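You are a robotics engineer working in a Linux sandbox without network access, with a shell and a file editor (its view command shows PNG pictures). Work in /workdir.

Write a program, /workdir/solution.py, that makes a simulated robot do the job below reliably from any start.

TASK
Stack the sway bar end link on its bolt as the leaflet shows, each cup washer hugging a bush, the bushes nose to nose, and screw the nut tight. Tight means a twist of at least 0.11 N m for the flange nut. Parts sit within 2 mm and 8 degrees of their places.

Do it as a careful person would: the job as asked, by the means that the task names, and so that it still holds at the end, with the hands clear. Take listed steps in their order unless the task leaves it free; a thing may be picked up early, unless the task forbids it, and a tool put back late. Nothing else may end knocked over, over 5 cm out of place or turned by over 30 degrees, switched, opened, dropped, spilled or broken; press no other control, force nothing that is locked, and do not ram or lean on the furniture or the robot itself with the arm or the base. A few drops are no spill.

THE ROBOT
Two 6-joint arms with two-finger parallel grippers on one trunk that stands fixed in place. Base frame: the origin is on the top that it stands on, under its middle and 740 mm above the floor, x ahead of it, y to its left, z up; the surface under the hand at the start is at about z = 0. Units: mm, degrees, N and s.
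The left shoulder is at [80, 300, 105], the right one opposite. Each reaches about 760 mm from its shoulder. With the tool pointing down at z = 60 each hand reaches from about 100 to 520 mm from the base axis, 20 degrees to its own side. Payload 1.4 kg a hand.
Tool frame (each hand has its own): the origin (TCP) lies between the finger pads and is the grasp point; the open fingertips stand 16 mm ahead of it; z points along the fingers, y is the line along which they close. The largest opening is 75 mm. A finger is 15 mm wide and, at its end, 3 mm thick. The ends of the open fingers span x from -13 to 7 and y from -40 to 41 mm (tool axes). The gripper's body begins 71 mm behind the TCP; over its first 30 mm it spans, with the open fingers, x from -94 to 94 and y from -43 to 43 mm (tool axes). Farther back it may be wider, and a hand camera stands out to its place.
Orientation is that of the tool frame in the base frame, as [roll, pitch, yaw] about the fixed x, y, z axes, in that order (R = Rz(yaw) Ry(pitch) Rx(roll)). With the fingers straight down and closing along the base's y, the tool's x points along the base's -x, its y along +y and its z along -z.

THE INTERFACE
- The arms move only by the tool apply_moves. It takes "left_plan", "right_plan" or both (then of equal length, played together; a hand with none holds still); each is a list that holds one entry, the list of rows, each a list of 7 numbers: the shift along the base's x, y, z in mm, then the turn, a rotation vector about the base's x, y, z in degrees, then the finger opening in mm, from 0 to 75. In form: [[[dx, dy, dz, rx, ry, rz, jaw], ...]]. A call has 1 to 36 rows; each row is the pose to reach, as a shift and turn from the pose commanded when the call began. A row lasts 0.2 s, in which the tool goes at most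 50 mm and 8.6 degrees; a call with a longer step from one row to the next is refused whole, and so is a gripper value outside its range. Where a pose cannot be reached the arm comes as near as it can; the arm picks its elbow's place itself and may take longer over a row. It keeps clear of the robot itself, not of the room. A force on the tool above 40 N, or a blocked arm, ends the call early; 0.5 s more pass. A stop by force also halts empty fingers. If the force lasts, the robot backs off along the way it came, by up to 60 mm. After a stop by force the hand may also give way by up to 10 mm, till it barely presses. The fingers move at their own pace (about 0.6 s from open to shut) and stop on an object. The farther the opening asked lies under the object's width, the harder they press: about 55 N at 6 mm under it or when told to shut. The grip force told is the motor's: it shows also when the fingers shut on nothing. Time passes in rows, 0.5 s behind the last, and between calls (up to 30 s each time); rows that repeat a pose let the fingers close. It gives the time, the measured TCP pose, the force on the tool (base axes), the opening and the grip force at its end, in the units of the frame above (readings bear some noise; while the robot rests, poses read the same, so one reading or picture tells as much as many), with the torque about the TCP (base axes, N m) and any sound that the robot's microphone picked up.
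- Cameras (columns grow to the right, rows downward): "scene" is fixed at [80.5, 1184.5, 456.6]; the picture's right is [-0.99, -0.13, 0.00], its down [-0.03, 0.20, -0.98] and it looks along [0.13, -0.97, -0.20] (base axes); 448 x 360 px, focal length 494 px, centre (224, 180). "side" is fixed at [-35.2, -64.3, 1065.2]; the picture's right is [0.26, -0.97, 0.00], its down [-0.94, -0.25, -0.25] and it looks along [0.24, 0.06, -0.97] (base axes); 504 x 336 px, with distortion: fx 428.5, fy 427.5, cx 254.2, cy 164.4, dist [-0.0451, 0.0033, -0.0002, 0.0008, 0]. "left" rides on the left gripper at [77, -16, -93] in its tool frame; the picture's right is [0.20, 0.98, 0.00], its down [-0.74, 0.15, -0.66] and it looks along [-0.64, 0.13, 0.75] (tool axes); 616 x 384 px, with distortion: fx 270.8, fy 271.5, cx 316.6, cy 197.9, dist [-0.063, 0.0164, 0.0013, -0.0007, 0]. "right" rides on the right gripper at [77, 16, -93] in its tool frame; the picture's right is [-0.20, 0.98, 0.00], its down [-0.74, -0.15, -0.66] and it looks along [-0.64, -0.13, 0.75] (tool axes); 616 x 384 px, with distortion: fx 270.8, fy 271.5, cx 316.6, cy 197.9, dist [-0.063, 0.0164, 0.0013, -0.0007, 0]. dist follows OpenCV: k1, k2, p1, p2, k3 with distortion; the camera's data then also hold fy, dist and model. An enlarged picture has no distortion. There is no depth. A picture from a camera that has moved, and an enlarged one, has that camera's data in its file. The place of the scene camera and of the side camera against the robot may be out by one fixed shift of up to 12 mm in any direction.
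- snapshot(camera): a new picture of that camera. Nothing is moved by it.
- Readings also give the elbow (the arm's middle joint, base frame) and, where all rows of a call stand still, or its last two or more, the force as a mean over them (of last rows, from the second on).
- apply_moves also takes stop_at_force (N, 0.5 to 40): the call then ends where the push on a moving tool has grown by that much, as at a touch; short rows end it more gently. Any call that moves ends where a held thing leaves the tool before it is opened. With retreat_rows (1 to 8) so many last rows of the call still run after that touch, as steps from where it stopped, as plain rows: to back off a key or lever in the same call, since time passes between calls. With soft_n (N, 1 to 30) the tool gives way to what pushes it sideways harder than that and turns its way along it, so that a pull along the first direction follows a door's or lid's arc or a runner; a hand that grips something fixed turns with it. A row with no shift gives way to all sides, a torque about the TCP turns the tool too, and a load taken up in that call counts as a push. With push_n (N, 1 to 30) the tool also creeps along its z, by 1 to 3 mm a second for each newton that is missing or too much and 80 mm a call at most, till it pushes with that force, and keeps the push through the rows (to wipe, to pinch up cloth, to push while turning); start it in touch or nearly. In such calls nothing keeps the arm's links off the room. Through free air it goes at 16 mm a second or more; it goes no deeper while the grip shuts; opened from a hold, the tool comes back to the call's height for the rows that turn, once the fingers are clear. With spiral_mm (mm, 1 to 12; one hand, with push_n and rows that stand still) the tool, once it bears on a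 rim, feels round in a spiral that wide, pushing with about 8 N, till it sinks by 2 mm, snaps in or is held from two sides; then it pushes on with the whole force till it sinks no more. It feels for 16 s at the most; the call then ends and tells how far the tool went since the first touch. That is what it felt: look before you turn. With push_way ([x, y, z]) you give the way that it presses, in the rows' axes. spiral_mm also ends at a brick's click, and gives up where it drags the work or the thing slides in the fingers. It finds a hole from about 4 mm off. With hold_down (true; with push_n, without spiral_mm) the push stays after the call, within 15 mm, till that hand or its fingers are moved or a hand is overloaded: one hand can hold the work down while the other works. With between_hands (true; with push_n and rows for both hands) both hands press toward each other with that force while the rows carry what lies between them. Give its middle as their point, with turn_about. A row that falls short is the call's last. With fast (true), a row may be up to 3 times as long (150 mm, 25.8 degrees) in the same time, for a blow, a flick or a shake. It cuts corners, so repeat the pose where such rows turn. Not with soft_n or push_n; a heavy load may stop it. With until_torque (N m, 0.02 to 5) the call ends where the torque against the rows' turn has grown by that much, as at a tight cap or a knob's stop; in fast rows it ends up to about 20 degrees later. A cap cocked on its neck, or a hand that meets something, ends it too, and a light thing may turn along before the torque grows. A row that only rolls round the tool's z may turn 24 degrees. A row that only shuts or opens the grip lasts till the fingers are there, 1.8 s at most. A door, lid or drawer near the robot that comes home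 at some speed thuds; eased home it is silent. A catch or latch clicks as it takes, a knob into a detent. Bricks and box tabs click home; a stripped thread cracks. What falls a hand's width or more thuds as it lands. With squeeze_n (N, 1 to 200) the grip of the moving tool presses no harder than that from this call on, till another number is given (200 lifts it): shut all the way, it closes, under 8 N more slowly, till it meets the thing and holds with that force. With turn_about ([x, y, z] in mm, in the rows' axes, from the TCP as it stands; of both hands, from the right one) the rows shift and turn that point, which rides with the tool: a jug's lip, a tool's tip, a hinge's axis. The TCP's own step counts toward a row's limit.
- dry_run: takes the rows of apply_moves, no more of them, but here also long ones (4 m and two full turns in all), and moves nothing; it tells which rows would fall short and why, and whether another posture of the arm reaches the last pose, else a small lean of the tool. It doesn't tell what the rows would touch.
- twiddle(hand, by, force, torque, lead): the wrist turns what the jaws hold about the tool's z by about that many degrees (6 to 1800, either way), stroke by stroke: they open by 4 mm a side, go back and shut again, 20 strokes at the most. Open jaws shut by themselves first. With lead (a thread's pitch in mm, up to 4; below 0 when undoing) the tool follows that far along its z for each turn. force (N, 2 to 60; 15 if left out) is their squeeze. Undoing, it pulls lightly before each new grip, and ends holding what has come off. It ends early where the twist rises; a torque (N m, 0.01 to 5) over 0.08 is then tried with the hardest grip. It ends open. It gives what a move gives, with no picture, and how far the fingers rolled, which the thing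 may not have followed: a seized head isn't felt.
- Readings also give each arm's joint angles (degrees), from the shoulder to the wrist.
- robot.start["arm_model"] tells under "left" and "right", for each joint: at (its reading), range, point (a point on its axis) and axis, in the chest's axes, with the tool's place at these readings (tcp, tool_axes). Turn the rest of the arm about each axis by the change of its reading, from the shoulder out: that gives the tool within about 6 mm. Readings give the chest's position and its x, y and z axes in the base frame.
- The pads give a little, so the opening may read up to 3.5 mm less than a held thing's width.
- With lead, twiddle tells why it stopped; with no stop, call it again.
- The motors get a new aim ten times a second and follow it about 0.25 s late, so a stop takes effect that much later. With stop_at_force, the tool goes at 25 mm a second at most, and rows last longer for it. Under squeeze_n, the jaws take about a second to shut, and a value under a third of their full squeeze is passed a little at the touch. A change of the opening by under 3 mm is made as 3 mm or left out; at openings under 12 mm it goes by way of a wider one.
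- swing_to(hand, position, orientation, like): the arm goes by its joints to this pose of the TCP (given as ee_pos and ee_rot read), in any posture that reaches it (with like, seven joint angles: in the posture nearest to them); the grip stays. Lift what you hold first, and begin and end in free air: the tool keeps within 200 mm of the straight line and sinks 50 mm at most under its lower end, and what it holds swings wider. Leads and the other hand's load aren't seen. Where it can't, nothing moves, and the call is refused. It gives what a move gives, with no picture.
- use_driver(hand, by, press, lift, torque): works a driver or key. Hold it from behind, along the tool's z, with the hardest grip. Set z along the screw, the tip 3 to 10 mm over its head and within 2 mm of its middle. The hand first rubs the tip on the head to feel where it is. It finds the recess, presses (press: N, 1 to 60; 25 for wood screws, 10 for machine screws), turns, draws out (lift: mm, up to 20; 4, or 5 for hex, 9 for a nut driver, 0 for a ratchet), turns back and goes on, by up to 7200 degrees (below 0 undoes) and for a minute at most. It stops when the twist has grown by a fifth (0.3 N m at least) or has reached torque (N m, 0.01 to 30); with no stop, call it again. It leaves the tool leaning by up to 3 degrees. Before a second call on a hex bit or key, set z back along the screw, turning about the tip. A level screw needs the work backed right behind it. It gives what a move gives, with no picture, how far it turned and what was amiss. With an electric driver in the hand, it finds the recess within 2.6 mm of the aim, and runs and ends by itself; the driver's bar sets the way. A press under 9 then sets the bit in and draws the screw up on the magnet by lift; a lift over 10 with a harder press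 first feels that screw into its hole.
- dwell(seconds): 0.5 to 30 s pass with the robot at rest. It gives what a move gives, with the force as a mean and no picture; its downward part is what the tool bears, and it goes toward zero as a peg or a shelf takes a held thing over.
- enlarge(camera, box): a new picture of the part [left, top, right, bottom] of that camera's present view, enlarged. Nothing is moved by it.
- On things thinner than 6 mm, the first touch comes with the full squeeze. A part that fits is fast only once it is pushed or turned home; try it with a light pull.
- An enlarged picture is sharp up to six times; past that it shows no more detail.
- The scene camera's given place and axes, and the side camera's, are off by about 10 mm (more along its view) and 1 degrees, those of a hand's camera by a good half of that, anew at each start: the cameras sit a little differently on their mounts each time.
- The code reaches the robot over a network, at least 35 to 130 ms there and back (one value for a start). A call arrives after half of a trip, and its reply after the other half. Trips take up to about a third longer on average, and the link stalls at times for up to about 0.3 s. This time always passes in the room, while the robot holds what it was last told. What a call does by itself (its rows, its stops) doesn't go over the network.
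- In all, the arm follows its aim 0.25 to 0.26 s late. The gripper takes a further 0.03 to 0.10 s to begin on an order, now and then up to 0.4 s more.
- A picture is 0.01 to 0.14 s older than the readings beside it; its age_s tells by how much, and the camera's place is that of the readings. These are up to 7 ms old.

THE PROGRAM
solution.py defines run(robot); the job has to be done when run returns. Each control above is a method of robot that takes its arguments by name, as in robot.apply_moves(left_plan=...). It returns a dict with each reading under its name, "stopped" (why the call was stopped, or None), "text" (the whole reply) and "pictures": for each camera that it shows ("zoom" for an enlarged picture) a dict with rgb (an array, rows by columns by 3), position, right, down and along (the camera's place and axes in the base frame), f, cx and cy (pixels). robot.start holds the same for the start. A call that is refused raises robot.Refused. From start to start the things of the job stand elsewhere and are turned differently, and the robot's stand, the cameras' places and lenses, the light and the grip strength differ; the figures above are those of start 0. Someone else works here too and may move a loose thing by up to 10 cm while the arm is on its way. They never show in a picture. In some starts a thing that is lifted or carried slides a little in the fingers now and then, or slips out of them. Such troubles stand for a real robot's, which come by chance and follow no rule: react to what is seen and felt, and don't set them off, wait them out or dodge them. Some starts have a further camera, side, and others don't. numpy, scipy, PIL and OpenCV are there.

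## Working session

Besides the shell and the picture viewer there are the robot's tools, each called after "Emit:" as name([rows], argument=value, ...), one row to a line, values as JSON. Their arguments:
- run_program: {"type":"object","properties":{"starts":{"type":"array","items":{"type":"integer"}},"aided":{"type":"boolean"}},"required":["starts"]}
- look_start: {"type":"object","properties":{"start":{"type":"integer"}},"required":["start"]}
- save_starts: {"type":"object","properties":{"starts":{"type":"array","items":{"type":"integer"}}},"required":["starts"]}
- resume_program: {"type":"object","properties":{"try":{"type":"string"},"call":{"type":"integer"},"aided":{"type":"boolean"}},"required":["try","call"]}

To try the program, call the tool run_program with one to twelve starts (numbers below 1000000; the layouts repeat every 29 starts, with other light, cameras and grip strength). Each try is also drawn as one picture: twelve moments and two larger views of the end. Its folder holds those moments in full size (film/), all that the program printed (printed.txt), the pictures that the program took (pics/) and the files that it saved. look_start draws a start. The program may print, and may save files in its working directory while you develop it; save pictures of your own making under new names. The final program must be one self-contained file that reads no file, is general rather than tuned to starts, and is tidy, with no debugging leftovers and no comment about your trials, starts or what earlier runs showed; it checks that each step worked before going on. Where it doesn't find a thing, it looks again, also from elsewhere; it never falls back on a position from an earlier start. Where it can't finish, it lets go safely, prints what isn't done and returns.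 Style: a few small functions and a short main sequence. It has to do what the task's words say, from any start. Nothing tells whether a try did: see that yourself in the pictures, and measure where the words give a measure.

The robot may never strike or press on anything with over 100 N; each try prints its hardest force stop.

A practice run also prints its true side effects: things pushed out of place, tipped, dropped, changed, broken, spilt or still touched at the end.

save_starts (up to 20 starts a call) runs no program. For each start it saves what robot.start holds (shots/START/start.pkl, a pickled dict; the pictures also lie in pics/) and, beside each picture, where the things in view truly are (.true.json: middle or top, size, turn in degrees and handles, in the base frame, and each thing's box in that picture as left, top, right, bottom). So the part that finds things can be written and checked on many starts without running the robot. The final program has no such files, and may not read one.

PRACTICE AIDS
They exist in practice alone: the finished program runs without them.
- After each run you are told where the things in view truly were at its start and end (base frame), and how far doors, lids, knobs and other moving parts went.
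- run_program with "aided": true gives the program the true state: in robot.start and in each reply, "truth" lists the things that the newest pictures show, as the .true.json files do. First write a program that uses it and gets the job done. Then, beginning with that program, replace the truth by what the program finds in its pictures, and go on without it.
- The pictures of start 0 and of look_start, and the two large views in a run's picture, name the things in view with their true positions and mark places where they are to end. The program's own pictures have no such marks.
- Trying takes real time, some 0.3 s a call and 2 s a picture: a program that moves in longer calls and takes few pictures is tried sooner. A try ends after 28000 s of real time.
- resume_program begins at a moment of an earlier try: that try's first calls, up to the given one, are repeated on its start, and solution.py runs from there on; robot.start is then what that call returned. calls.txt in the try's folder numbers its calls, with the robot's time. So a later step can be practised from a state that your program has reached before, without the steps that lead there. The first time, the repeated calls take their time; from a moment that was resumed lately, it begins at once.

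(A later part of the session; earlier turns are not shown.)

```bash
cd /workdir && cat src/e_room.py src/f_bench.py src/g_grasp.py
```

```text
# ---------------------------------------------------------------- what stands on the table

def past(a, b):
    """The distance from a corner's region, given those from its two sides; negative inside."""
    return np.hypot(np.maximum(a, 0), np.maximum(b, 0)) + np.minimum(np.maximum(a, b), 0)


class Block:
    """A box whose upright edges are rounded."""

    def __init__(self, centre, R, half, rounding=0):
        self.centre, self.R, self.half, self.rounding = np.array(centre, float), R, np.array(half, float), rounding

    def gap(self, points):
        out = np.abs((points - self.centre) @ self.R) - self.half
        return past(past(out[..., 0] + self.rounding, out[..., 1] + self.rounding) - self.rounding, out[..., 2])


def post(foot, radius, top):
    return Block([foot[0], foot[1], 0], np.eye(3), [radius, radius, top], radius)


def find_leaflet(spots):
    """The slab under the sloping plane that most spots lie on."""
    spots = spots[(spots[:, 2] > 40) & (spots[:, 2] < 300) & (norm(spots, axis=1) < 1100)]
    a, b, c = np.random.default_rng(0).choice(spots, (3, 100))
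    normals = unit(np.cross(b - a, c - a) + 1e-6)
    spots = spots[max(np.abs(normals @ spots.T - (normals * a).sum(1)[:, None]) < 4, key=np.sum)]
    normal = np.linalg.svd(spots - spots.mean(0), full_matrices=False)[2][2]
    normal *= np.sign(normal[2])
    level = unit(np.cross(UP, normal))
    R = np.c_[level, np.cross(normal, level), normal]
    centre = R @ np.percentile(spots @ R, [.3, 99.7], axis=0).mean(0) - 15 * normal
    return Block(centre + R[:, 1] * (120 - centre[2]) / R[2, 1], R, [225, 165, 18])


GRID = np.dstack(np.mgrid[70:600:2, -680:680:2, 0:1].astype(float)[..., 0])


def table_map(views, height):
    """What most views show on a level plane: three colours, how corner-like and how hole-like each place is."""
    layers, points = [], GRID + height * UP
    for view in views:
        pixels = view.project(points)
        shown = view.inside(pixels) & (unit(view.eye - points)[..., 2] > .55) & (sample(view.arm.mask, pixels) == 0)
        colours = sample(view.colours, pixels)
        x, y = np.gradient(colours[..., 0])
        xx, xy, yy = [cv2.GaussianBlur(v, (0, 0), 3) for v in (x * x, x * y, y * y)]
        corner = 8 * np.sqrt(np.maximum(xx + yy - np.hypot(xx - yy, 2 * xy), 0))
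        soft = cv2.GaussianBlur(colours[..., 0], (0, 0), 1.7)
        xx, xy, yy = [cv2.Sobel(soft, -1, *order, scale=2.5) for order in ((2, 0), (1, 1), (0, 2))]
        layers.append(np.where(shown[..., None], np.dstack([colours, corner, xx + yy - np.hypot(xx - yy, 2 * xy)]), np.nan))
    layers = np.sort(layers, 0)
    count = np.isfinite(layers[..., :1]).sum(0, keepdims=True)
    middle = np.take_along_axis(layers, count // 2, 0) + np.take_along_axis(layers, np.maximum(count - 1, 0) // 2, 0)
    return np.where(count > 1, middle / 2, 0)[0]


def balance(arm, views):
    """Learn where the open fingers hide the view, and the table's colour in this camera."""
    grey = np.percentile([view.colours[..., 0] for view in views], 70, axis=0)
    arm.mask = cv2.dilate((grey < np.median(grey) - .3).astype(np.uint8), np.ones((9, 9)))
    table = table_map(views, 0)[:170, :, :3]
    arm.tint = np.median(table[table[..., 0] > 0], 0)
    for view in views:
        view.colours -= arm.tint


def find_slab(likeness, size, top):
    """The rectangle of this size that a map of likeness shows best, or None. It is wiped off the map."""
    around, fits = np.dstack(np.mgrid[-116:117:2, -116:117:2, 0:1].astype(float)[..., 0]), []
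    for R in turn(np.arange(0, 180, 2.)[:, None] * UP):
        out = (np.abs(around @ R)[..., :2] - np.array(size) / 2).max(2)
        stamp = np.clip(-out, -1, 1) * (out < 8) * np.where(out > -8, 2.5, 1)
        _, match, _, at = cv2.minMaxLoc(cv2.filter2D(likeness, -1, stamp.astype(np.float32)))
        fits.append((match, GRID[at[::-1]], R))
    match, centre, R = max(fits, key=first)
    slab = Block(centre, R, [size[0] / 2, size[1] / 2, top])
    likeness[slab.gap(GRID) < 0] = 0
    return slab if match > size[0] * size[1] / 12 else None


def peaks(cue, least):
    rows, columns = np.nonzero((cue == ndimage.maximum_filter(cue, 11)) & (cue > least))
    order = np.argsort(-cue[rows, columns])
    return list(zip(rows[order], columns[order]))


# ---------------------------------------------------------------- moving among the things, and finding them

SURVEY = np.array([
    [30, -15, 85, 75, 80, 90], [20, -20, 100, 70, 75, 110], [15, 0, 90, 65, 45, 110], [-15, -25, 100, 82, 75, 110],
    [50, -20, 90, 70, 115, 35], [40, -15, 110, 25, 135, -50], [5, -25, 100, 80, 120, -65], [10, -30, 105, 80, 135, -100],
    [20, -10, 95, 70, 135, -110], [60, -20, 95, 80, 115, -110], [10, 25, 35, 65, 50, -110], [0, -20, 110, 30, 40, -90],
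    [-15, -25, 105, 60, 65, -25], [25, -25, 90, 80, 70, -25]], float)
ROAMING = np.array([[-60, -40, 15, -40, 30, -110], [100, 60, 130, 84, 150, 110]], float)
BOLT_HEIGHT, HEAD_HEIGHT = 188., 44.
TABLE = Block([0, 0, -500], np.eye(3), [2000, 2000, 500])


class Bench:
    """The arms and all that is known to stand around them."""

    def __init__(self, robot):
        self.arms = left, right = [Arm(robot, side) for side in ('left', 'right')]
        left.other, right.other = right, left
        self.random = np.random.default_rng(0)
        self.fixed = [TABLE, post([0, 0], 35, 1000)] + [post(arm.chain.points[0], 45, 70) for arm in self.arms]
        self.slabs, self.pegs, self.walls, self.parts, self.stack, self.sightings = [], [], [], [], [], []

    def blocks(self):
        return self.fixed + self.slabs + self.pegs + self.walls + self.parts + self.stack + [self.bolt]

    def gap(self, arm, q, jaw=None, skip=(), others=()):
        """How far the arm keeps from everything in each posture; others are postures of the other arm."""
        balls, radii = arm.balls(q, jaw)
        if arm.held:
            (p, R), shape = arm.chain.pose(q), arm.held.shape
            balls = np.concatenate([(p + R @ arm.held.centre)[..., None, :], balls], -2)
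            radii = np.r_[np.hypot(shape.radius, shape.half), radii]
        gaps = np.min([block.gap(balls) for block in self.blocks() if block not in skip], 0)
        for other in others:
            centres, sizes = arm.other.balls(other)
            gaps = np.minimum(gaps, (distance.cdist(balls.reshape(-1, 3), centres) - sizes - 30).min(1).reshape(gaps.shape))
        return (gaps - radii).min(-1)

    def route(self, arm, goal):
        """Postures that lead to the goal by free straight ways, found by growing a tree from either end."""
        def headroom(q):
            p = arm.chain.pose(q)[0]
            return p, np.minimum(self.gap(arm, q, others=[arm.other.q]), p[..., 2] - 65)

        def clear(a, b):
            p, gaps = headroom(np.linspace(a, b, int(np.abs(b - a).max() / 3) + 2))
            wanted = np.min([gap + .2 * norm(p - place, axis=1) for place, gap in ends], 0)
            return (gaps > np.minimum(wanted, 22) - 3).all()

        def nearest(tree, q):
            return min(tree, key=lambda branch: norm(branch[-1] - q))

        ends, trees = [headroom(arm.goal), headroom(goal)], ([[arm.goal]], [[goal]])
        if clear(arm.goal, goal):
            return [arm.goal, goal]
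        for n in range(1500):
            tree, other = trees[n % 2], trees[1 - n % 2]
            aim = np.clip(self.random.normal((arm.goal + goal + HOME) / 3, 10 + n / 20), *arm.chain.limits)
            branch = nearest(tree, aim)
            q = branch[-1] + (aim - branch[-1]) * min(1, self.random.uniform(5, 40) / norm(aim - branch[-1]))
            if clear(branch[-1], q):
                tree.append(branch + [q])
                if clear(q, nearest(other, q)[-1]):
                    path = (tree[-1] + nearest(other, q)[::-1])[::-1 if n % 2 else 1]
                    short = [0]
                    while short[-1] < len(path) - 1:
                        i = short[-1]
                        short.append(next((j for j in range(len(path) - 1, i + 1, -1) if clear(path[i], path[j])), i + 1))
                    return [path[i] for i in short]
        raise Trouble(f'no free way for the {arm.side} arm')

    def travel(self, arm, goal):
        if np.abs(goal - arm.goal).max() < .01:
            return
        for _ in range(4):
            path = self.route(arm, goal)
            rows = 36 // (len(path) - 1)
            if arm.reaches(np.vstack([np.linspace(a, b, min(rows, 12) + 1)[1:] for a, b in zip(path, path[1:])])):
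                note('travel', arm.side, goal, len(path) - 2)  # D
                if all(arm.glide(q) for q in path[1:]):
                    return
            note('out of reach', path)  # D
        raise Trouble(f'the {arm.side} arm could not get where it was to go')

    def choose(self, arm, cost, others=()):
        """A free posture of low cost, and that cost. The present one is preferred."""
        q = np.vstack([self.random.uniform(*ROAMING, (6000, 6)), self.random.normal(arm.goal, 15, (500, 6))])
        for spread in (10, 4, 0):
            q = np.vstack([arm.goal, np.clip(q, *ROAMING)])
            away = np.abs(q - arm.goal).max(1)
            costs = cost(q, False) + away / 100 + .5 * (away > 0)
            best = np.argsort(costs)[:250]
            q = q[best]
            gaps = self.gap(arm, q, others=[arm.other.q, *others])
            costs = cost(q, True) + away[best] / 100 + .5 * (away[best] > 0) + np.maximum(0, 35 - gaps) / 3
            q = q[np.argsort(costs)[:15]]
            if spread:
                q = np.vstack([q, self.random.normal(np.repeat(q, 80, 0), spread)])
        return q[0], costs.min()

    def sight(self, arm, q, point, slopes, thorough, others=()):
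        """How badly the camera would show the point, which is best seen downward within these slopes."""
        eye, R = arm.eye(q)
        ray = point - eye
        x, far = apply(inverse(R), ray), norm(ray, axis=1)
        slope = np.degrees(np.arcsin(-ray[:, 2] / far))
        pixels = x[:, :2] / np.maximum(x[:, 2:], 1) * arm.lens['f'] + [arm.lens['cx'], arm.lens['cy']]
        cost = np.maximum(0, np.abs(slope - np.mean(slopes)) - np.ptp(slopes) / 2) / 6 + np.abs(far - 220) / 130
        cost += np.maximum(0, np.abs(pixels - np.array(arm.mask.shape[::-1]) / 2) - [220, 135]).sum(1) / 25
        cost += 4 * sample(cv2.dilate(arm.mask, np.ones((41, 41))), pixels) + 4 * (far < 160)
        if thorough:
            line = point - unit(ray)[:, None] * np.linspace(28, far, 30).T[..., None]
            gaps = np.min([block.gap(line) for block in self.blocks() if block is not TABLE], (0, 2))
            cost += np.maximum(0, 12 - gaps) / 4
            for other in others:
                cost += np.maximum(0, 12 - sight_gap(eye, point, *arm.other.balls(other))) / 4
        return cost

    def look(self, point, slopes=(42, 62), span=130):
        """An enlarged picture of the point, by the empty hand that can best show it."""
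        choices = [(arm, *self.choose(arm, lambda q, thorough: self.sight(arm, q, point, slopes, thorough, [arm.other.q])))
                   for arm in self.arms if not arm.held]
        arm, q, cost = min(choices, key=lambda choice: choice[2])
        note('look', point, arm.side, cost)  # D
        self.travel(arm, q)
        return arm.picture(point, span)

    def floor(self, point):
        return max([slab.half[2] for slab in self.slabs if slab.gap(point * [1, 1, 0]) < 0], default=0)

    def support(self, centre, shape):
        """The lowest and the highest level on which a part may rest there."""
        gaps = [(slab.gap(centre * [1, 1, 0]), slab.half[2]) for slab in self.slabs]
        top = max([height for gap, height in gaps if gap < 15], default=0)
        if top and shape is WASHER:
            return 0, top + 14
        return self.floor(centre) - 3, top + 3

    def survey(self):
        """Look all over the table, learn the arms' errors from that, and find the things."""
        for arm in self.arms:
            arm.glide(np.r_[arm.goal[0], -15, 90, 82, arm.goal[4:]], OPEN)
            arm.glide(HOME)
        views = []
        for arm in self.arms:
            views += [arm.picture() for q in SURVEY if arm.glide(q)]
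            arm.glide(HOME)
        self.leaflet = find_leaflet(calibrate(self.arms, views))
        for arm in self.arms:
            arm.goal = arm.chain.solve(*arm.chain.pose(arm.goal), arm.goal)[0]
            balance(arm, [view for view in views if view.arm is arm])
        self.fixed.append(self.leaflet)
        self.map_out(views)

    def search(self):
        """Look all over the table again for the parts that are still needed."""
        views = []
        for arm in self.arms:
            self.travel(arm.other, HOME)
            for q in SURVEY[self.gap(arm, SURVEY) > 20]:
                self.travel(arm, q)
                views.append(arm.picture())
        self.map_out(views)

    def map_out(self, views):
        """Find the boards, the bolt's plate and, looking closer at each likely spot, the parts."""
        maps = {height: table_map(views, height) for height in (10, 23, 45, 55)}
        aside = (GRID - self.leaflet.centre) @ self.leaflet.R
        free = ((aside[..., 2] > 28) | (np.abs(aside[..., 0]) > 230)) & (GRID[..., 0] > 104)
        for arm in self.arms:
            free &= norm((GRID - arm.chain.points[0])[..., :2], axis=2) > 85
        if not self.slabs:
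            self.plate = find_slab(np.clip(-maps[10][..., 0] / .6, 0, 1) * free, (112, 70), 8)
            if not self.plate:
                raise Trouble("the bolt's plate was not found")
            self.tip, self.top = self.plate.centre + BOLT_HEIGHT * UP, HEAD_HEIGHT
            self.bolt = post(self.tip, 6, BOLT_HEIGHT)
            self.fixed.append(Block(self.plate.centre, self.plate.R, [23, 23, 46]))
        free &= (np.abs(GRID[..., 1] - self.tip[1]) < 560) & (norm(GRID - self.plate.centre, axis=2) > 24)
        wood = np.clip(maps[10][..., 2] / .25, 0, 1) * free
        self.slabs = [slab for slab in (self.plate, find_slab(wood, (180, 116), 12), find_slab(wood, (180, 116), 12)) if slab]
        self.pegs = [post(board.centre + board.R @ peg, 4, 21) for board in self.slabs[1:]
                     for peg in ([0, 28, 0], [0, -28, 0], [60, 0, 0], [-60, 0, 0])]
        colour = cv2.GaussianBlur(np.clip(np.maximum(*tints(maps[23])) * 10, 0, 1), (0, 0), 4.5) * free
        coloured = [GRID[at] + 20 * UP for at in peaks(colour, .15)]
        metal = np.array([maps[10][..., 3], maps[23][..., 3], maps[45][..., 4], maps[55][..., 4]])
        screws = np.array([[44, 23, 0], [44, -23, 0], [-44, 23, 0], [-44, -23, 0]]) @ self.plate.R.T + self.plate.centre
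        for spot, radius in [(spot, 22) for spot in coloured] + [(screw, 12) for screw in screws]:
            free &= norm((GRID - spot)[..., :2], axis=2) > radius
        metal = [GRID[at] + [8, 18, 23, 35][metal[:, at[0], at[1]].argmax()] * UP for at in peaks(metal.max(0) * free, .3)]
        ys = [spot[1] for spot in coloured + metal[:2]]
        self.walls = [Block([0, side * (1000 + max(450, max(side * y for y in ys) + 170)), 0], np.eye(3), [2000, 1000, 2000])
                      for side in (-1, 1)]
        note('map', self.tip, [b.centre for b in self.slabs], len(coloured), len(metal))  # D
        self.parts = []
        for spots, kinds in ((coloured[:12], ('washer', 'blue bush', 'yellow bush')), (metal[:20], METAL)):
            for spot in spots:
                wanted = [kind for kind in kinds if self.lacks(kind)]
                if wanted and all(part.gap(spot) > 3 for part in self.parts):
                    view = self.look(spot)
                    part = recognise(view, spot, wanted, 26 if kinds is METAL else 14, self.support)
                    keep('find', view, part, spot=spot)  # D
                    if part and all(other.gap(part.centre) > 5 for other in self.parts + self.stack + [self.leaflet]):
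                        self.parts.append(part)

    def lacks(self, kind):
        known = [part for part in self.parts + self.stack if part.kind == kind and part.share > .6]
        return len(known) < sum(kind == wanted for wanted, _ in ORDER)


# ---------------------------------------------------------------- choosing a grasp

# The leaflet's order from the bolt's head up: each part's kind, and whether its cup or nose points up (1) or down (-1).
ORDER = [('washer', 1), ('blue bush', 1), ('blue bush', -1), ('washer', -1), ('tube', 1),
         ('washer', 1), ('yellow bush', 1), ('yellow bush', -1), ('washer', -1), ('nut', 1)]
# Where each shape may be held: its width there, the height on it, how far along the tool's z it lies, and a cost.
HOLDS = {WASHER: [(33.3, 2.7, 8, 0), (33.3, 2.7, 10.5, .2), (33.3, 2.7, 12.5, .6), (33.3, -1, 14, 4)],
         BUSH: [(28, 1, 9, 0), (28, 1, 12, .3)],
         TUBE: [(16, 10, 7, 0), (16, 10, 12.5, .3)],
         NUT: [(17, 4.4, 12, 0), (17, 4.4, 13.5, .3), (22.2, -5, 12, 3)]}
LEANS = np.arange(15, 111, 5.)
DOWN = np.diag([-1., 1, -1])
HOVER, CARRY = 8., 62.


def leaning(yaw, lean):
    """The tool's turns for fingers that point down but for a lean toward the yaw."""
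    yaw, lean = np.broadcast_arrays(yaw, lean)
    return turn(yaw[..., None] * UP) @ turn(lean[..., None] * [0, -1, 0]) @ DOWN


def holding(point, R, depth):
    """The place of a tool that has the point between its pads, so far along its z."""
    return point + R[..., 0] / 2 - R[..., 2] * np.asarray(depth)[..., None]


def ease(arm, q, reached):
    """A cost for postures, which grows near the joints' stops, at long reach and with a folded elbow."""
    cost = np.maximum(0, 12 - arm.chain.slack(q)) / 12 + np.maximum(0, q[..., 1] - 15) / 25
    return np.where(reached, cost + np.maximum(0, q[..., 2] - 130) / 10, np.inf)


def at_bolt(bench, arm, shape):
    """For each lean of the hand on an upright part: a cost, and the best yaw to bring it down the bolt with."""
    toward = bench.tip - arm.chain.points[0]
    aside = np.arange(-75, 76, 15.)[:, None] if shape is not NUT else np.array([[30.]])
    yaws = np.degrees(np.arctan2(toward[1], toward[0])) + aside
    R = leaning(yaws, LEANS)
    cost = np.abs(aside) / 60 + np.abs(LEANS - 30) / 20
    rise = shape.half + HOLDS[shape][0][1]
    for height in (rise + 30, rise, rise - (CARRY if shape is not NUT else 13)):
        q, reached = arm.chain.solve(holding(bench.tip + height * UP, R, 10), R)
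        gaps = bench.gap(arm, q, 45, skip=[bench.bolt] + bench.stack)
        cost = cost + ease(arm, q, reached & (gaps > 8)) / 3
    return cost.min(0), yaws[cost.argmin(0), 0]


def holds(shape, way, lean_costs):
    """All holds on a part whose axis, times way, is to point up: cost, lean, width and the pose in the part's axes."""
    spins = np.arange(0, 360, 60. if shape is NUT else 10) + 30
    k, spin, i = [grid.ravel() for grid in np.meshgrid(np.arange(len(LEANS)), spins, np.arange(len(HOLDS[shape])))]
    width, height, depth, cost = np.array(HOLDS[shape])[i].T
    R = np.diag([1, way, way]) @ leaning(spin, LEANS[k])
    return cost + lean_costs[k], k, width, holding(height[:, None] * UP * (way if shape is TUBE else 1), R, depth), R


class Grasp:
    """A way to hold a part whose axis, times way, is to point up; p and R are the tool's pose in the part's axes."""

    def __init__(self, arm, part, way, p, R, jaw, yaw):
        self.arm, self.part, self.way, self.p, self.R, self.jaw, self.yaw = arm, part, way, p, R, jaw, yaw

    def pose(self, back=0):
        R = self.part.R @ self.R
        return self.part.centre + self.part.R @ self.p - back * R[:, 2], R

    def over(self, point):
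        """The posture that holds the part upright with its lower end at the point."""
        R = np.diag([1, self.way, self.way])
        y = R @ self.R[:, 1]
        R = turn((self.yaw + 90 - np.degrees(np.arctan2(y[1], y[0]))) * UP) @ R
        return self.arm.chain.solve(point + self.part.shape.half * UP + R @ self.p, R @ self.R)[0]


def grasps(bench, arm, part, way, lean_costs, yaws):
    """The ways in which the arm can pick the part up, with their costs."""
    cost, k, width, p, R = holds(part.shape, way, lean_costs)
    usable = np.isfinite(cost) & ((part.R @ R)[:, 2, 2] < -.5)
    if not usable.any():
        return
    cost, k, width, p, R = [values[usable] for values in (cost, k, width, p, R)]
    at, turned = part.centre + p @ part.R.T, part.R @ R
    qs, reached = arm.chain.solve(np.array([at, at - 15 * turned[..., 2], at - 40 * turned[..., 2], at + 40 * UP]), turned)
    cost = cost + ease(arm, qs, reached).mean(0) - part.share
    floors = [TABLE] + bench.slabs
    sunk = min(0, part.centre[2] - part.shape.depth(part.R) - bench.floor(part.centre))
    for size in set(width[np.isfinite(cost)]):
        good = np.flatnonzero(np.isfinite(cost) & (width == size))
        for jaw, tight in ((size + 14, 0), (size + 7, .7)):
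            gaps = bench.gap(arm, qs[:, good], jaw, skip=[part] + floors).min(0)
            balls, radii = arm.balls(qs[0, good], jaw)
            lows = np.min([floor.gap(balls - sunk * UP) - radii for floor in floors], (0, 2))
            for i, gap, low in zip(good, gaps, lows):
                if gap > -2 and low > -1:
                    yield (cost[i] + tight + max(0, 10 - gap) ** 2 / 40 + max(0, 3 - low) / 3,
                           Grasp(arm, part, way, p[i], R[i], jaw, yaws[k[i]]))


def choose_grasp(bench, kind, ways, for_bolt):
    """The best grasp on a part of this kind, or None; for_bolt, it must also let the hand bring it down the bolt."""
    found, refused = [], []
    for arm in bench.arms:
        costs, yaws = at_bolt(bench, arm, KINDS[kind])
        found += [choice for part in bench.parts if part.kind == kind for way in ways
                  for choice in grasps(bench, arm, part, way, costs if for_bolt else np.abs(LEANS - 25) / 20, yaws)]
    for cost, grasp in sorted(found, key=first):
        arm = grasp.arm
        q = arm.chain.solve(*grasp.pose())[0]
        if len(refused) < 12 and all(np.abs(q - bad).max() > 8 for bad in refused):
            before = arm.chain.solve(*grasp.pose(40), q)[0]
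            stand_by(bench, arm, np.linspace(q, grasp.over(bench.tip) if for_bolt else HOME, 4).tolist() + [before])
            if arm.reaches(np.vstack([np.linspace(arm.goal, HOME, 8), np.linspace(HOME, before, 12), [q]])):
                note('plan', kind, grasp.way, for_bolt, arm.side, cost, grasp.part.centre, q, grasp.jaw, grasp.yaw, angle(-grasp.R[:, 2] * grasp.way, UP), -grasp.p @ grasp.R)  # D
                return grasp
            refused.append(q)


def stand_by(bench, arm, postures, working=None):
    """Bring the other arm out of the way of these postures; from there it is to see the work from the side."""
    helper = arm.other
    along = unit((bench.tip - (arm.chain.points[0] if working is None else arm.eye(working)[0]))[:2])

    def cost(q, thorough):
        across = np.abs(unit((bench.tip - helper.eye(q)[0])[:, :2]) @ along)
        cost = bench.sight(helper, q, bench.tip, (5, 20), thorough) + 6 * np.maximum(0, across - .4)
        return cost / 5 if working is None else cost

    q, value = bench.choose(helper, cost, np.array(postures))
    note('stand by', q, value)  # D
    bench.travel(helper, q)
```

```bash
cd /workdir && cat src/h_fetch.py src/i_stack.py src/z_main.py src/dbg_head.py
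```

```text
# ---------------------------------------------------------------- fetching a part

def hidden_by(*arms):
    """Close-set balls that fill the arms' fingers."""
    z = np.arange(14.5, -40, -2.5)
    radius, low, high = [np.interp(-z, [-14.5, -6, 4, 15, 29, 48], values) for values in (
        (1.5, 2.7, 4, 5.5, 7, 11), (-4, -10, -18, -28, -43, -86), (4.5, 3.5, 2, 1, -1, -5))]
    balls = [arm.pose[0] + np.c_[x, side * (arm.width / 2 + radius), z] @ arm.pose[1].T
             for arm in arms for x in np.linspace(low, high, 6) for side in (-1, 1)]
    return np.vstack(balls), np.tile(radius + 1.2, len(balls))


def spot(view, part, span, hidden=None, stiff=(0, .03)):
    """The part as the view shows it, up to span from where it was expected."""
    _, centre, R = slide(view, part.shape, part.centre, part.R, span)
    _, share, centre, R = refine(view, part.shape, centre, R, stiff=stiff, hidden=hidden)
    return Part(part.kind, centre, R, share)


def grip_part(bench, grasp):
    """Look at the part from close by and grip it."""
    arm, part = grasp.arm, grasp.part
    arm.grip(grasp.jaw)
    bench.travel(arm, arm.chain.solve(*grasp.pose(40))[0])
    view = arm.picture(part.centre, 110)
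    seen = spot(view, part, 10, hidden_by(*bench.arms))
    keep('before', view, seen, was=part.centre)  # D
    if seen.share < .42 or angle(seen.R[:, 2], part.R[:, 2]) > 20:
        raise Trouble(f'the {part.kind} is not where it was')
    part.centre, part.R = seen.centre, seen.R if part.shape is NUT else swing(part.R[:, 2], seen.R[:, 2]) @ part.R
    arm.settle(*grasp.pose(22))
    arm.line(*grasp.pose())
    arm.make_up()
    note('made up', arm.pose[0] - grasp.pose()[0], arm.reply[arm.side + '_ft_force'])  # D
    arm.grip(0)
    note('gripped', arm.width, arm.reply[arm.side + '_grasp_force'], arm.pose[0] - grasp.pose()[0], arm.reply[arm.side + '_ft_force'])  # D
    if not HOLDS[part.shape][0][0] - 5 < arm.width < 2 * part.shape.radius + 1.5:
        arm.let_go(grasp.jaw)
        raise Trouble(f'the fingers did not get hold of the {part.kind}')
    p, R = arm.pose
    arm.held = Part(part.kind, (part.centre - p) @ R * [1, 0, 1], R.T @ part.R)


def pick(bench, grasp):
    grip_part(bench, grasp)
    bench.parts.remove(grasp.part)
    if grasp.part.shape is WASHER and grasp.part.centre[2] > 19:
        bench.fixed.append(post(grasp.part.centre, 8, 30))
    p, R = grasp.pose()
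    grasp.arm.line(p + 40 * UP, R, 8)


def in_hand(arm, view=None):
    """See how the fingers hold the part. Returns it in the base frame."""
    (p, R), held = arm.pose, arm.held
    view = view or arm.picture(p + R @ held.centre)
    for span, pivot in [(6, 0)] + [(14, pivot) for pivot in (0, 15, -15, 30, -30)]:
        part = spot(view, Part(held.kind, p + R @ held.centre, R @ turn([0, pivot, 0]) @ held.R), span, hidden_by(arm))
        keep('held', view, part, tool=arm.pose, width=arm.width)  # D
        if part.share > .5:
            arm.held = Part(held.kind, (part.centre - p) @ R, R.T @ part.R)
            return part
    raise Trouble(f'the {held.kind} does not sit well in the fingers')


def hand_over(bench, giver, way):
    """Pass the held part to the other hand, which takes it from the side that suits the bolt. Returns that grasp."""
    taker, part = giver.other, in_hand(giver)
    lean_costs, yaws = at_bolt(bench, taker, part.shape)
    cost, k, width, p, R = holds(part.shape, way, lean_costs)
    at, turned = giver.held.centre + p @ giver.held.R.T, giver.held.R @ R
    giving, taking = hand_balls(giver.width + 4), hand_balls(2 * part.shape.radius + 12)
    gaps = [(distance.cdist(a + taking[:, :3] @ T.T, giving[:, :3]) - taking[:, 3:] - giving[:, 3]).min() for a, T in zip(at, turned)]
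    i = np.argmin(cost + np.maximum(0, 8 - np.array(gaps)))
    note('hand over', cost[i], gaps[i], LEANS[k[i]], at[i], turned[i])  # D

    def meeting(q, thorough):
        place, T = giver.chain.pose(q)
        qs, reached = taker.chain.solve(np.array([place + T @ (at[i] - back * turned[i][:, 2]) for back in (0, 40)]), T @ turned[i])
        cost = np.minimum(ease(taker, qs, reached).sum(0) + ease(giver, q, True), 30) + norm(place - [280, 0, 300], axis=1) / 100
        return cost + np.maximum(0, 35 - bench.gap(taker, qs).min(0)) / 3 if thorough else cost

    bench.travel(taker, HOME)
    q, cost = bench.choose(giver, meeting)
    note('meeting', q, cost)  # D
    if gaps[i] < 1 or cost > 15:
        raise Trouble(f'no way to pass the {part.kind} from hand to hand')
    bench.travel(giver, q)
    place, T = giver.pose
    part.centre, part.R = place + T @ giver.held.centre, T @ giver.held.R
    grasp = Grasp(taker, part, way, p[i], R[i], width[i] + 14, yaws[k[i]])
    grip_part(bench, grasp)
    giver.let_go(giver.width + 12)
    bench.travel(giver, HOME)
    return grasp


def fetch(bench, kind, way):
    """Take a part of this kind and hold it above the bolt, the other hand looking on. Returns the grasp."""
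    grasp = choose_grasp(bench, kind, (1, -1) if kind == 'tube' else (way,), True)
    first_grasp = grasp or choose_grasp(bench, kind, (1, -1), False)
    if not first_grasp:
        raise Trouble(f'no {kind} lies where a hand can take it')
    pick(bench, first_grasp)
    grasp = grasp or hand_over(bench, first_grasp.arm, way)
    over = grasp.over(bench.tip + 28 * UP)
    bench.travel(grasp.arm, over)
    stand_by(bench, grasp.arm, [over, grasp.over(bench.tip - min(CARRY, bench.tip[2] - bench.top) * UP)], grasp.over(bench.tip))
    return grasp


def put_down(bench, arm):
    """Lay what the fingers hold on a free part of the table."""
    places = GRID[::5, ::5].reshape(-1, 3)
    toward = (places - arm.chain.points[0])[:, :2]
    room = np.min([block.gap(places + 5 * UP) for block in bench.blocks() if block is not TABLE], 0)
    cost = np.abs(norm(toward, axis=1) - 300) / 2 + norm(places - arm.pose[0], axis=1) / 10 - np.minimum(room, 110)
    i = np.argsort(cost)[:300]
    R = leaning(np.degrees(np.arctan2(toward[i, 1], toward[i, 0])), 20)
    qs, reached = arm.chain.solve(places[i] + np.array([20, 75])[:, None, None] * UP, R)
    best = np.argmin(cost[i] + 50 * ease(arm, qs, reached & (bench.gap(arm, qs, OPEN, [TABLE]) > 15)).sum(0))
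    note('put down', places[i[best]], room[i[best]])  # D
    stand_by(bench, arm, np.linspace(qs[0, best], arm.goal, 4))
    bench.travel(arm, qs[1, best])
    arm.line(places[i[best]] + 18 * UP, R[best], 4, stop_at_force=8)
    arm.held = None
    arm.grip(arm.width + 7)
    arm.let_go(OPEN)


# ---------------------------------------------------------------- stacking

def uprighted(arm, part, way, shift):
    """The tool's pose that turns the held part upright about its lower end, and shifts it."""
    (p, R), tilt = arm.pose, swing(part.R[:, 2] * way, UP)
    return part.end(way) + shift + tilt @ (p - part.end(way)), tilt @ R


def align(bench, arm, way):
    """Hold the part upright just over the bolt, as both cameras see it. Returns the tool's pose there."""
    part = in_hand(arm)
    p, R = uprighted(arm, part, way, bench.tip + HOVER * UP - part.end(way))
    arm.line(p, R, 6)
    for _ in range(5):
        arm.settle(p, R)
        middle, span = bench.tip + (part.shape.half - 5) * UP, 100 + 1.8 * part.shape.half
        views = [camera.picture(middle, span) for camera in (arm, arm.other)]
        part = in_hand(arm, views[0])
        beside = spot(views[1], part, 5, hidden_by(arm), (20, 20))
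        keep('beside', views[1], beside, tip=bench.tip)  # D
        aside, across = map(np.array, zip(*[bolt_aside(view, bench.tip, bench.tip[2] - bench.top) for view in views]))
        off = np.linalg.solve(across[:, :2], aside + ((bench.tip - [part.end(way), beside.end(way)]) * across).sum(1))
        bench.sightings.append(bench.tip[:2] + np.linalg.solve(across[:, :2], aside))
        bench.tip[:2] = np.median(bench.sightings, 0)
        height = views[0].passing(part.end(way), bench.tip - np.r_[off, 0])[2] - bench.tip[2]
        note('align', off, angle(part.R[:, 2] * way, UP), aside, bench.tip, part.end(way) - bench.tip, height, arm.pose[0] - p)  # D
        p, R = uprighted(arm, part, way, np.r_[off, HOVER - height])
        if norm(off) < 3 and angle(part.R[:, 2] * way, UP) < 2:
            for _ in range(5):
                if norm((arm.pose[0] - p)[:2]) > 1:
                    arm.settle(p, R)
            note('aligned', arm.pose[0] - p)  # D
            return p, R
    raise Trouble(f'the {part.kind} could not be lined up with the bolt')


def wiggle(arm, p, R, radius):
    """Circle round a pose, so that a part which bears on the bolt's end slips onto it."""
    share = np.linspace(0, 1, 33)[1:]
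    circles = turn(1080 * share[:, None] * UP)[..., 0] * radius * np.minimum(1, 2 * np.sin(np.pi * share))[:, None]
    arm.follow(p + circles, [R] * len(share))
    note('wiggled', radius, arm.pose[0] - p, arm.reply[arm.side + '_ft_force'])  # D


def entered(bench, arm, way, p):
    """Whether the tool has got down to p with the part still upright in it."""
    (at, R), held = arm.pose, arm.held
    if at[2] > p[2] + 5 or norm((at - p)[:2]) > 3.5:
        return False
    view = arm.picture(at + R @ held.centre)
    part = spot(view, Part(held.kind, at + R @ held.centre, R @ held.R), 6, hidden_by(arm))
    keep('on', view, part); note('on', view.passing(part.end(way), bench.tip) - bench.tip, angle(part.R[:, 2] * way, UP))  # D
    return part.share > .35 and angle(part.R[:, 2] * way, UP) < 7 and view.passing(part.end(way), bench.tip)[2] < bench.tip[2] - 3


def put_on(bench, arm, way):
    """Bring the held part down the bolt, let go and draw back."""
    for _ in range(3):
        p, R = align(bench, arm, way)
        low = p - (HOVER + 10) * UP
        arm.line(low, R, 1.5)
        note('entered', arm.pose[0] - low, arm.reply[arm.side + '_ft_force'])  # D
        for radius in (2.5, 4.5):
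            if arm.pose[0][2] > low[2] + 3.5 and norm((arm.pose[0] - low)[:2]) < 3.5:
                wiggle(arm, low, R, radius)
        if entered(bench, arm, way, low):
            try:
                arm.line(p - (HOVER + min(CARRY, bench.tip[2] - bench.top - 5)) * UP, R, 3)
                note('carried', arm.pose[0] - arm.chain.pose(arm.goal)[0], arm.reply[arm.side + '_ft_force'], arm.reply[arm.side + '_torque'])  # D
            finally:
                arm.let_go(max(arm.width + 16, 45))
            return
        arm.line(p, R)
    raise Trouble(f'the {arm.held.kind} did not go onto the bolt')


def count_in(bench, kind, way):
    """If such a part is seen lying on top of the stack, it is counted in and the answer is True."""
    low, high = np.sort(KINDS[kind].seats * way)
    part = Part(kind, np.r_[bench.tip[:2], bench.top - low], np.diag([1., way, way]))
    for slopes in ((15, 35), (2, 12), (38, 45)):
        view = bench.look(part.centre, slopes, 110)
        seen = spot(view, part, 5, stiff=(5, .1))
        keep('seat', view, seen)  # D
        note('seat', view.passing(seen.centre, part.centre) - part.centre, coloured_as(view, kind, seen.body()))  # D
        if (seen.share > (.47 if kind == 'tube' else .38) and coloured_as(view, kind, seen.body()) > .65 and angle(seen.R[:, 2], way * UP) < 8
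                and abs(view.passing(seen.centre, part.centre)[2] - part.centre[2]) < 5):
            bench.stack.append(part)
            bench.top = part.centre[2] + high
            return True
    return False


def stack(bench, kind, way):
    grasp = fetch(bench, kind, way)
    put_on(bench, grasp.arm, grasp.way)
    if not count_in(bench, kind, way):
        raise Trouble(f'the {kind} is not seen on the stack')


# ---------------------------------------------------------------- the nut

PITCH, STROKE, TWIST = 1.5, 60., .25


def see_nut(bench, arm, gap):
    """The nut's gap over the top washer, going by a guess, and the level of its middle; None if it is not seen."""
    washer = bench.stack[-1]
    centre = washer.centre + (WASHER.half + gap + NUT.half) * UP
    view, hidden = arm.picture(centre - 5 * UP), hidden_by(arm)
    nut = max((spot(view, Part('nut', centre, turn(spin * UP)), 5, hidden, (5, .1)) for spin in (0, 20, 40)),
              key=lambda nut: nut.share)
    washer = spot(view, washer, 5, (np.vstack([hidden[0], nut.centre - 3 * UP]), np.r_[hidden[1], 11]), (5, 5))
    level, under = [view.passing(part.centre, bench.tip)[2] for part in (nut, washer)]
    keep('nut', view, nut); keep('under', view, washer); note('nut gap', level - under - 9, level)  # D
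    if min(nut.share, washer.share) > .38 and angle(nut.R[:, 2], UP) < 12:
        return level - under - WASHER.half - NUT.half, level


def start_nut(bench):
    """Fetch the nut and set it on the thread's start. Returns the arm, which still grips it."""
    arm = fetch(bench, 'nut', 1).arm
    for _ in range(3):
        p, R = align(bench, arm, 1)
        low = p - (HOVER + 8) * UP
        arm.line(low, R, 1.5)
        note('entered', arm.pose[0] - low, arm.reply[arm.side + '_ft_force'])  # D
        wiggle(arm, low, R, 3.5)
        seen = see_nut(bench, arm, 9)
        if seen and seen[0] < 11:
            arm.held = None
            return arm
        arm.line(p, R)
    raise Trouble('the nut did not go onto the bolt')


def stroke(arm, axis, press):
    """Turn the gripped nut clockwise while going down by press. True if it resists with the twist.

    The axis is corrected by how far the bolt has pulled the hand aside.
    """
    (p, R), T = arm.chain.pose(arm.goal), turn(-STROKE * UP)
    p = axis + T @ (p - axis) - press * UP
    done = arm.line(p, T @ R, until_torque=TWIST)
    note('stroke', done, arm.pose[0] - p, axis, arm.reply[arm.side + '_ft_force'], arm.reply[arm.side + '_torque'], arm.width)  # D
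    if done:
        axis[:2] += .3 * np.linalg.solve((np.eye(3) - T)[:2, :2], (arm.pose[0] - p)[:2])
    return arm.reply[arm.side + '_torque'][2] > .8 * TWIST


def screw_down(bench, arm):
    """Turn the nut stroke by stroke until it twice resists the twist and is seen to sit on the washer."""
    costs, yaws = at_bolt(bench, arm, NUT)
    R, axis, lag = leaning(yaws[costs.argmin()], LEANS[costs.argmin()]), bench.tip.copy(), np.zeros(3)
    gap, level, resisted = 9, bench.tip[2] + 2, 0
    try:
        stand_by(bench, arm, [arm.chain.solve(holding(axis, T @ R, 12), T @ R)[0] for T in turn([0 * UP, -STROKE * UP])])
        stroke(arm, axis, 0)
        for n in range(70):
            arm.grip(32)
            for look in (True, False) if n % 6 == 0 or resisted else (False,):
                p = holding(np.r_[axis[:2], level + HOLDS[NUT][0][1]], R, 12)
                arm.line(p - lag, R)
                if look:
                    gap, level = see_nut(bench, arm, gap) or (gap, level)
            lag += .5 * (arm.pose[0] - p)
            if resisted > 1 and gap < 1.5:
                return
            arm.grip(0)
            note('regrip', n, arm.width, arm.pose[0] - p, lag)  # D
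            if not 13 < arm.width < 24:
                raise Trouble('the fingers do not find the nut on the bolt')
            resisted = resisted + 1 if stroke(arm, axis, 1.5) else 0
            if not resisted:
                gap, level = gap - PITCH * STROKE / 360, level - PITCH * STROKE / 360
        raise Trouble('the nut did not get tight')
    finally:
        arm.let_go(40)


# ---------------------------------------------------------------- the job

def clear_hands(bench):
    """Leave both hands open and empty."""
    for arm in bench.arms:
        on_bolt = bench.bolt.gap(arm.pose[0]) < 25
        if on_bolt and not arm.held and not 1.5 < arm.width < 7:
            arm.let_go(max(arm.width, 45))
        elif arm.jaw == 0 and arm.width > 1.5:
            arm.line(arm.pose[0] + 25 * on_bolt * UP, arm.pose[1])
            put_down(bench, arm)
        arm.grip(OPEN)


def persist(bench, kind, way):
    """Do one step of the leaflet; after a mishap, look for the parts again and start it anew."""
    for attempt in range(5):
        try:
            if attempt:
                clear_hands(bench)
                bench.search()
                if kind != 'nut' and bench.lacks(kind) and count_in(bench, kind, way):
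                    return
            return screw_down(bench, start_nut(bench)) if kind == 'nut' else stack(bench, kind, way)
        except Trouble as trouble:
            print(f'Step {len(bench.stack) + 1}: {trouble}.')
            note('TROUBLE', trouble)  # D
            checkpoint(bench, f'trouble{len(_CALLS)}')  # D
    raise Trouble(f'the {kind} could not be fitted')


def run(robot):
    robot = Recorder(robot)  # D
    bench = Bench(robot)
    try:
        bench.survey()
        for kind, way in ORDER:
            checkpoint(bench, len(bench.stack))  # D
            persist(bench, kind, way)
        print('The end link is stacked and its nut is tight.')
    except Trouble as trouble:
        print(f'Not done, as {trouble}. Still to fit:', ', '.join(kind for kind, _ in ORDER[len(bench.stack):]))
        clear_hands(bench)
import pickle as _pk, time as _tm
np.set_printoptions(precision=2, suppress=True, linewidth=220)
_OUT = [None]
_CALLS = []
def note(*a):
    if _OUT[0] is None: _OUT[0] = open('log.txt', 'w')
    print(f'[{len(_CALLS)} {_tm.process_time():.0f}]', *[round(float(x), 2) if isinstance(x, (float, np.floating)) else x for x in a], file=_OUT[0], flush=True)
class Recorder:
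    def __init__(s, robot):
        s.robot, s.start, s.Refused = robot, robot.start, robot.Refused
        _pk.dump(robot.start, open('start.pkl', 'wb')); s.f = open('calls.pkl', 'wb')
    def __getattr__(s, name):
        def call(**kw):
            r = getattr(s.robot, name)(**kw)
            slim = dict(r, pictures={k: {a: b for a, b in p.items() if a != 'rgb'} for k, p in r.get('pictures', {}).items()})
            _CALLS.append(name); _pk.dump((name, kw, slim), s.f); s.f.flush()
            return r
        return call


_KEPT = [None]
def keep(tag, view, part, **more):
    if _KEPT[0] is None: _KEPT[0] = open('kept.pkl', 'wb')
    if part is not None: note(tag, part.kind, part.centre, part.R[:, 2], part.share)
    elif tag != 'bolt': note(tag, None)
    _pk.dump(dict(more, tag=tag, call=len(_CALLS), side=view.arm.side, png=cv2.imencode('.png', view.rgb)[1], K=view.K, eye=view.eye, R=view.R, tint=view.arm.tint, part=part and (part.kind, part.centre, part.R, part.share)), _KEPT[0]); _KEPT[0].flush()


def checkpoint(bench, name, *more):
    robots = [a.robot for a in bench.arms]
    for a in bench.arms: a.robot = None; a.reply = dict(a.reply, pictures={})
    _pk.dump(_freeze((bench, more)), open(f'state_{name}.pkl', 'wb')); note('checkpoint', name, len(_CALLS))
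    for a, r in zip(bench.arms, robots): a.robot = r
def _named():
    return {k: v for k, v in globals().items() if isinstance(v, (type, Shape, Block)) and k[0] != '_'}
def _freeze(x):
    import io
    f = io.BytesIO(); p = _pk.Pickler(f); ids = {id(v): k for k, v in _named().items()}
    p.persistent_id = lambda o: ids.get(id(o)); p.dump(x); return f.getvalue()
def restore(robot, path):
    import io
    u = _pk.Unpickler(io.BytesIO(_pk.load(open(path, 'rb')))); u.persistent_load = _named().get
    bench, more = u.load()
    for a in bench.arms: a.robot = robot
    return (bench,) + more
```

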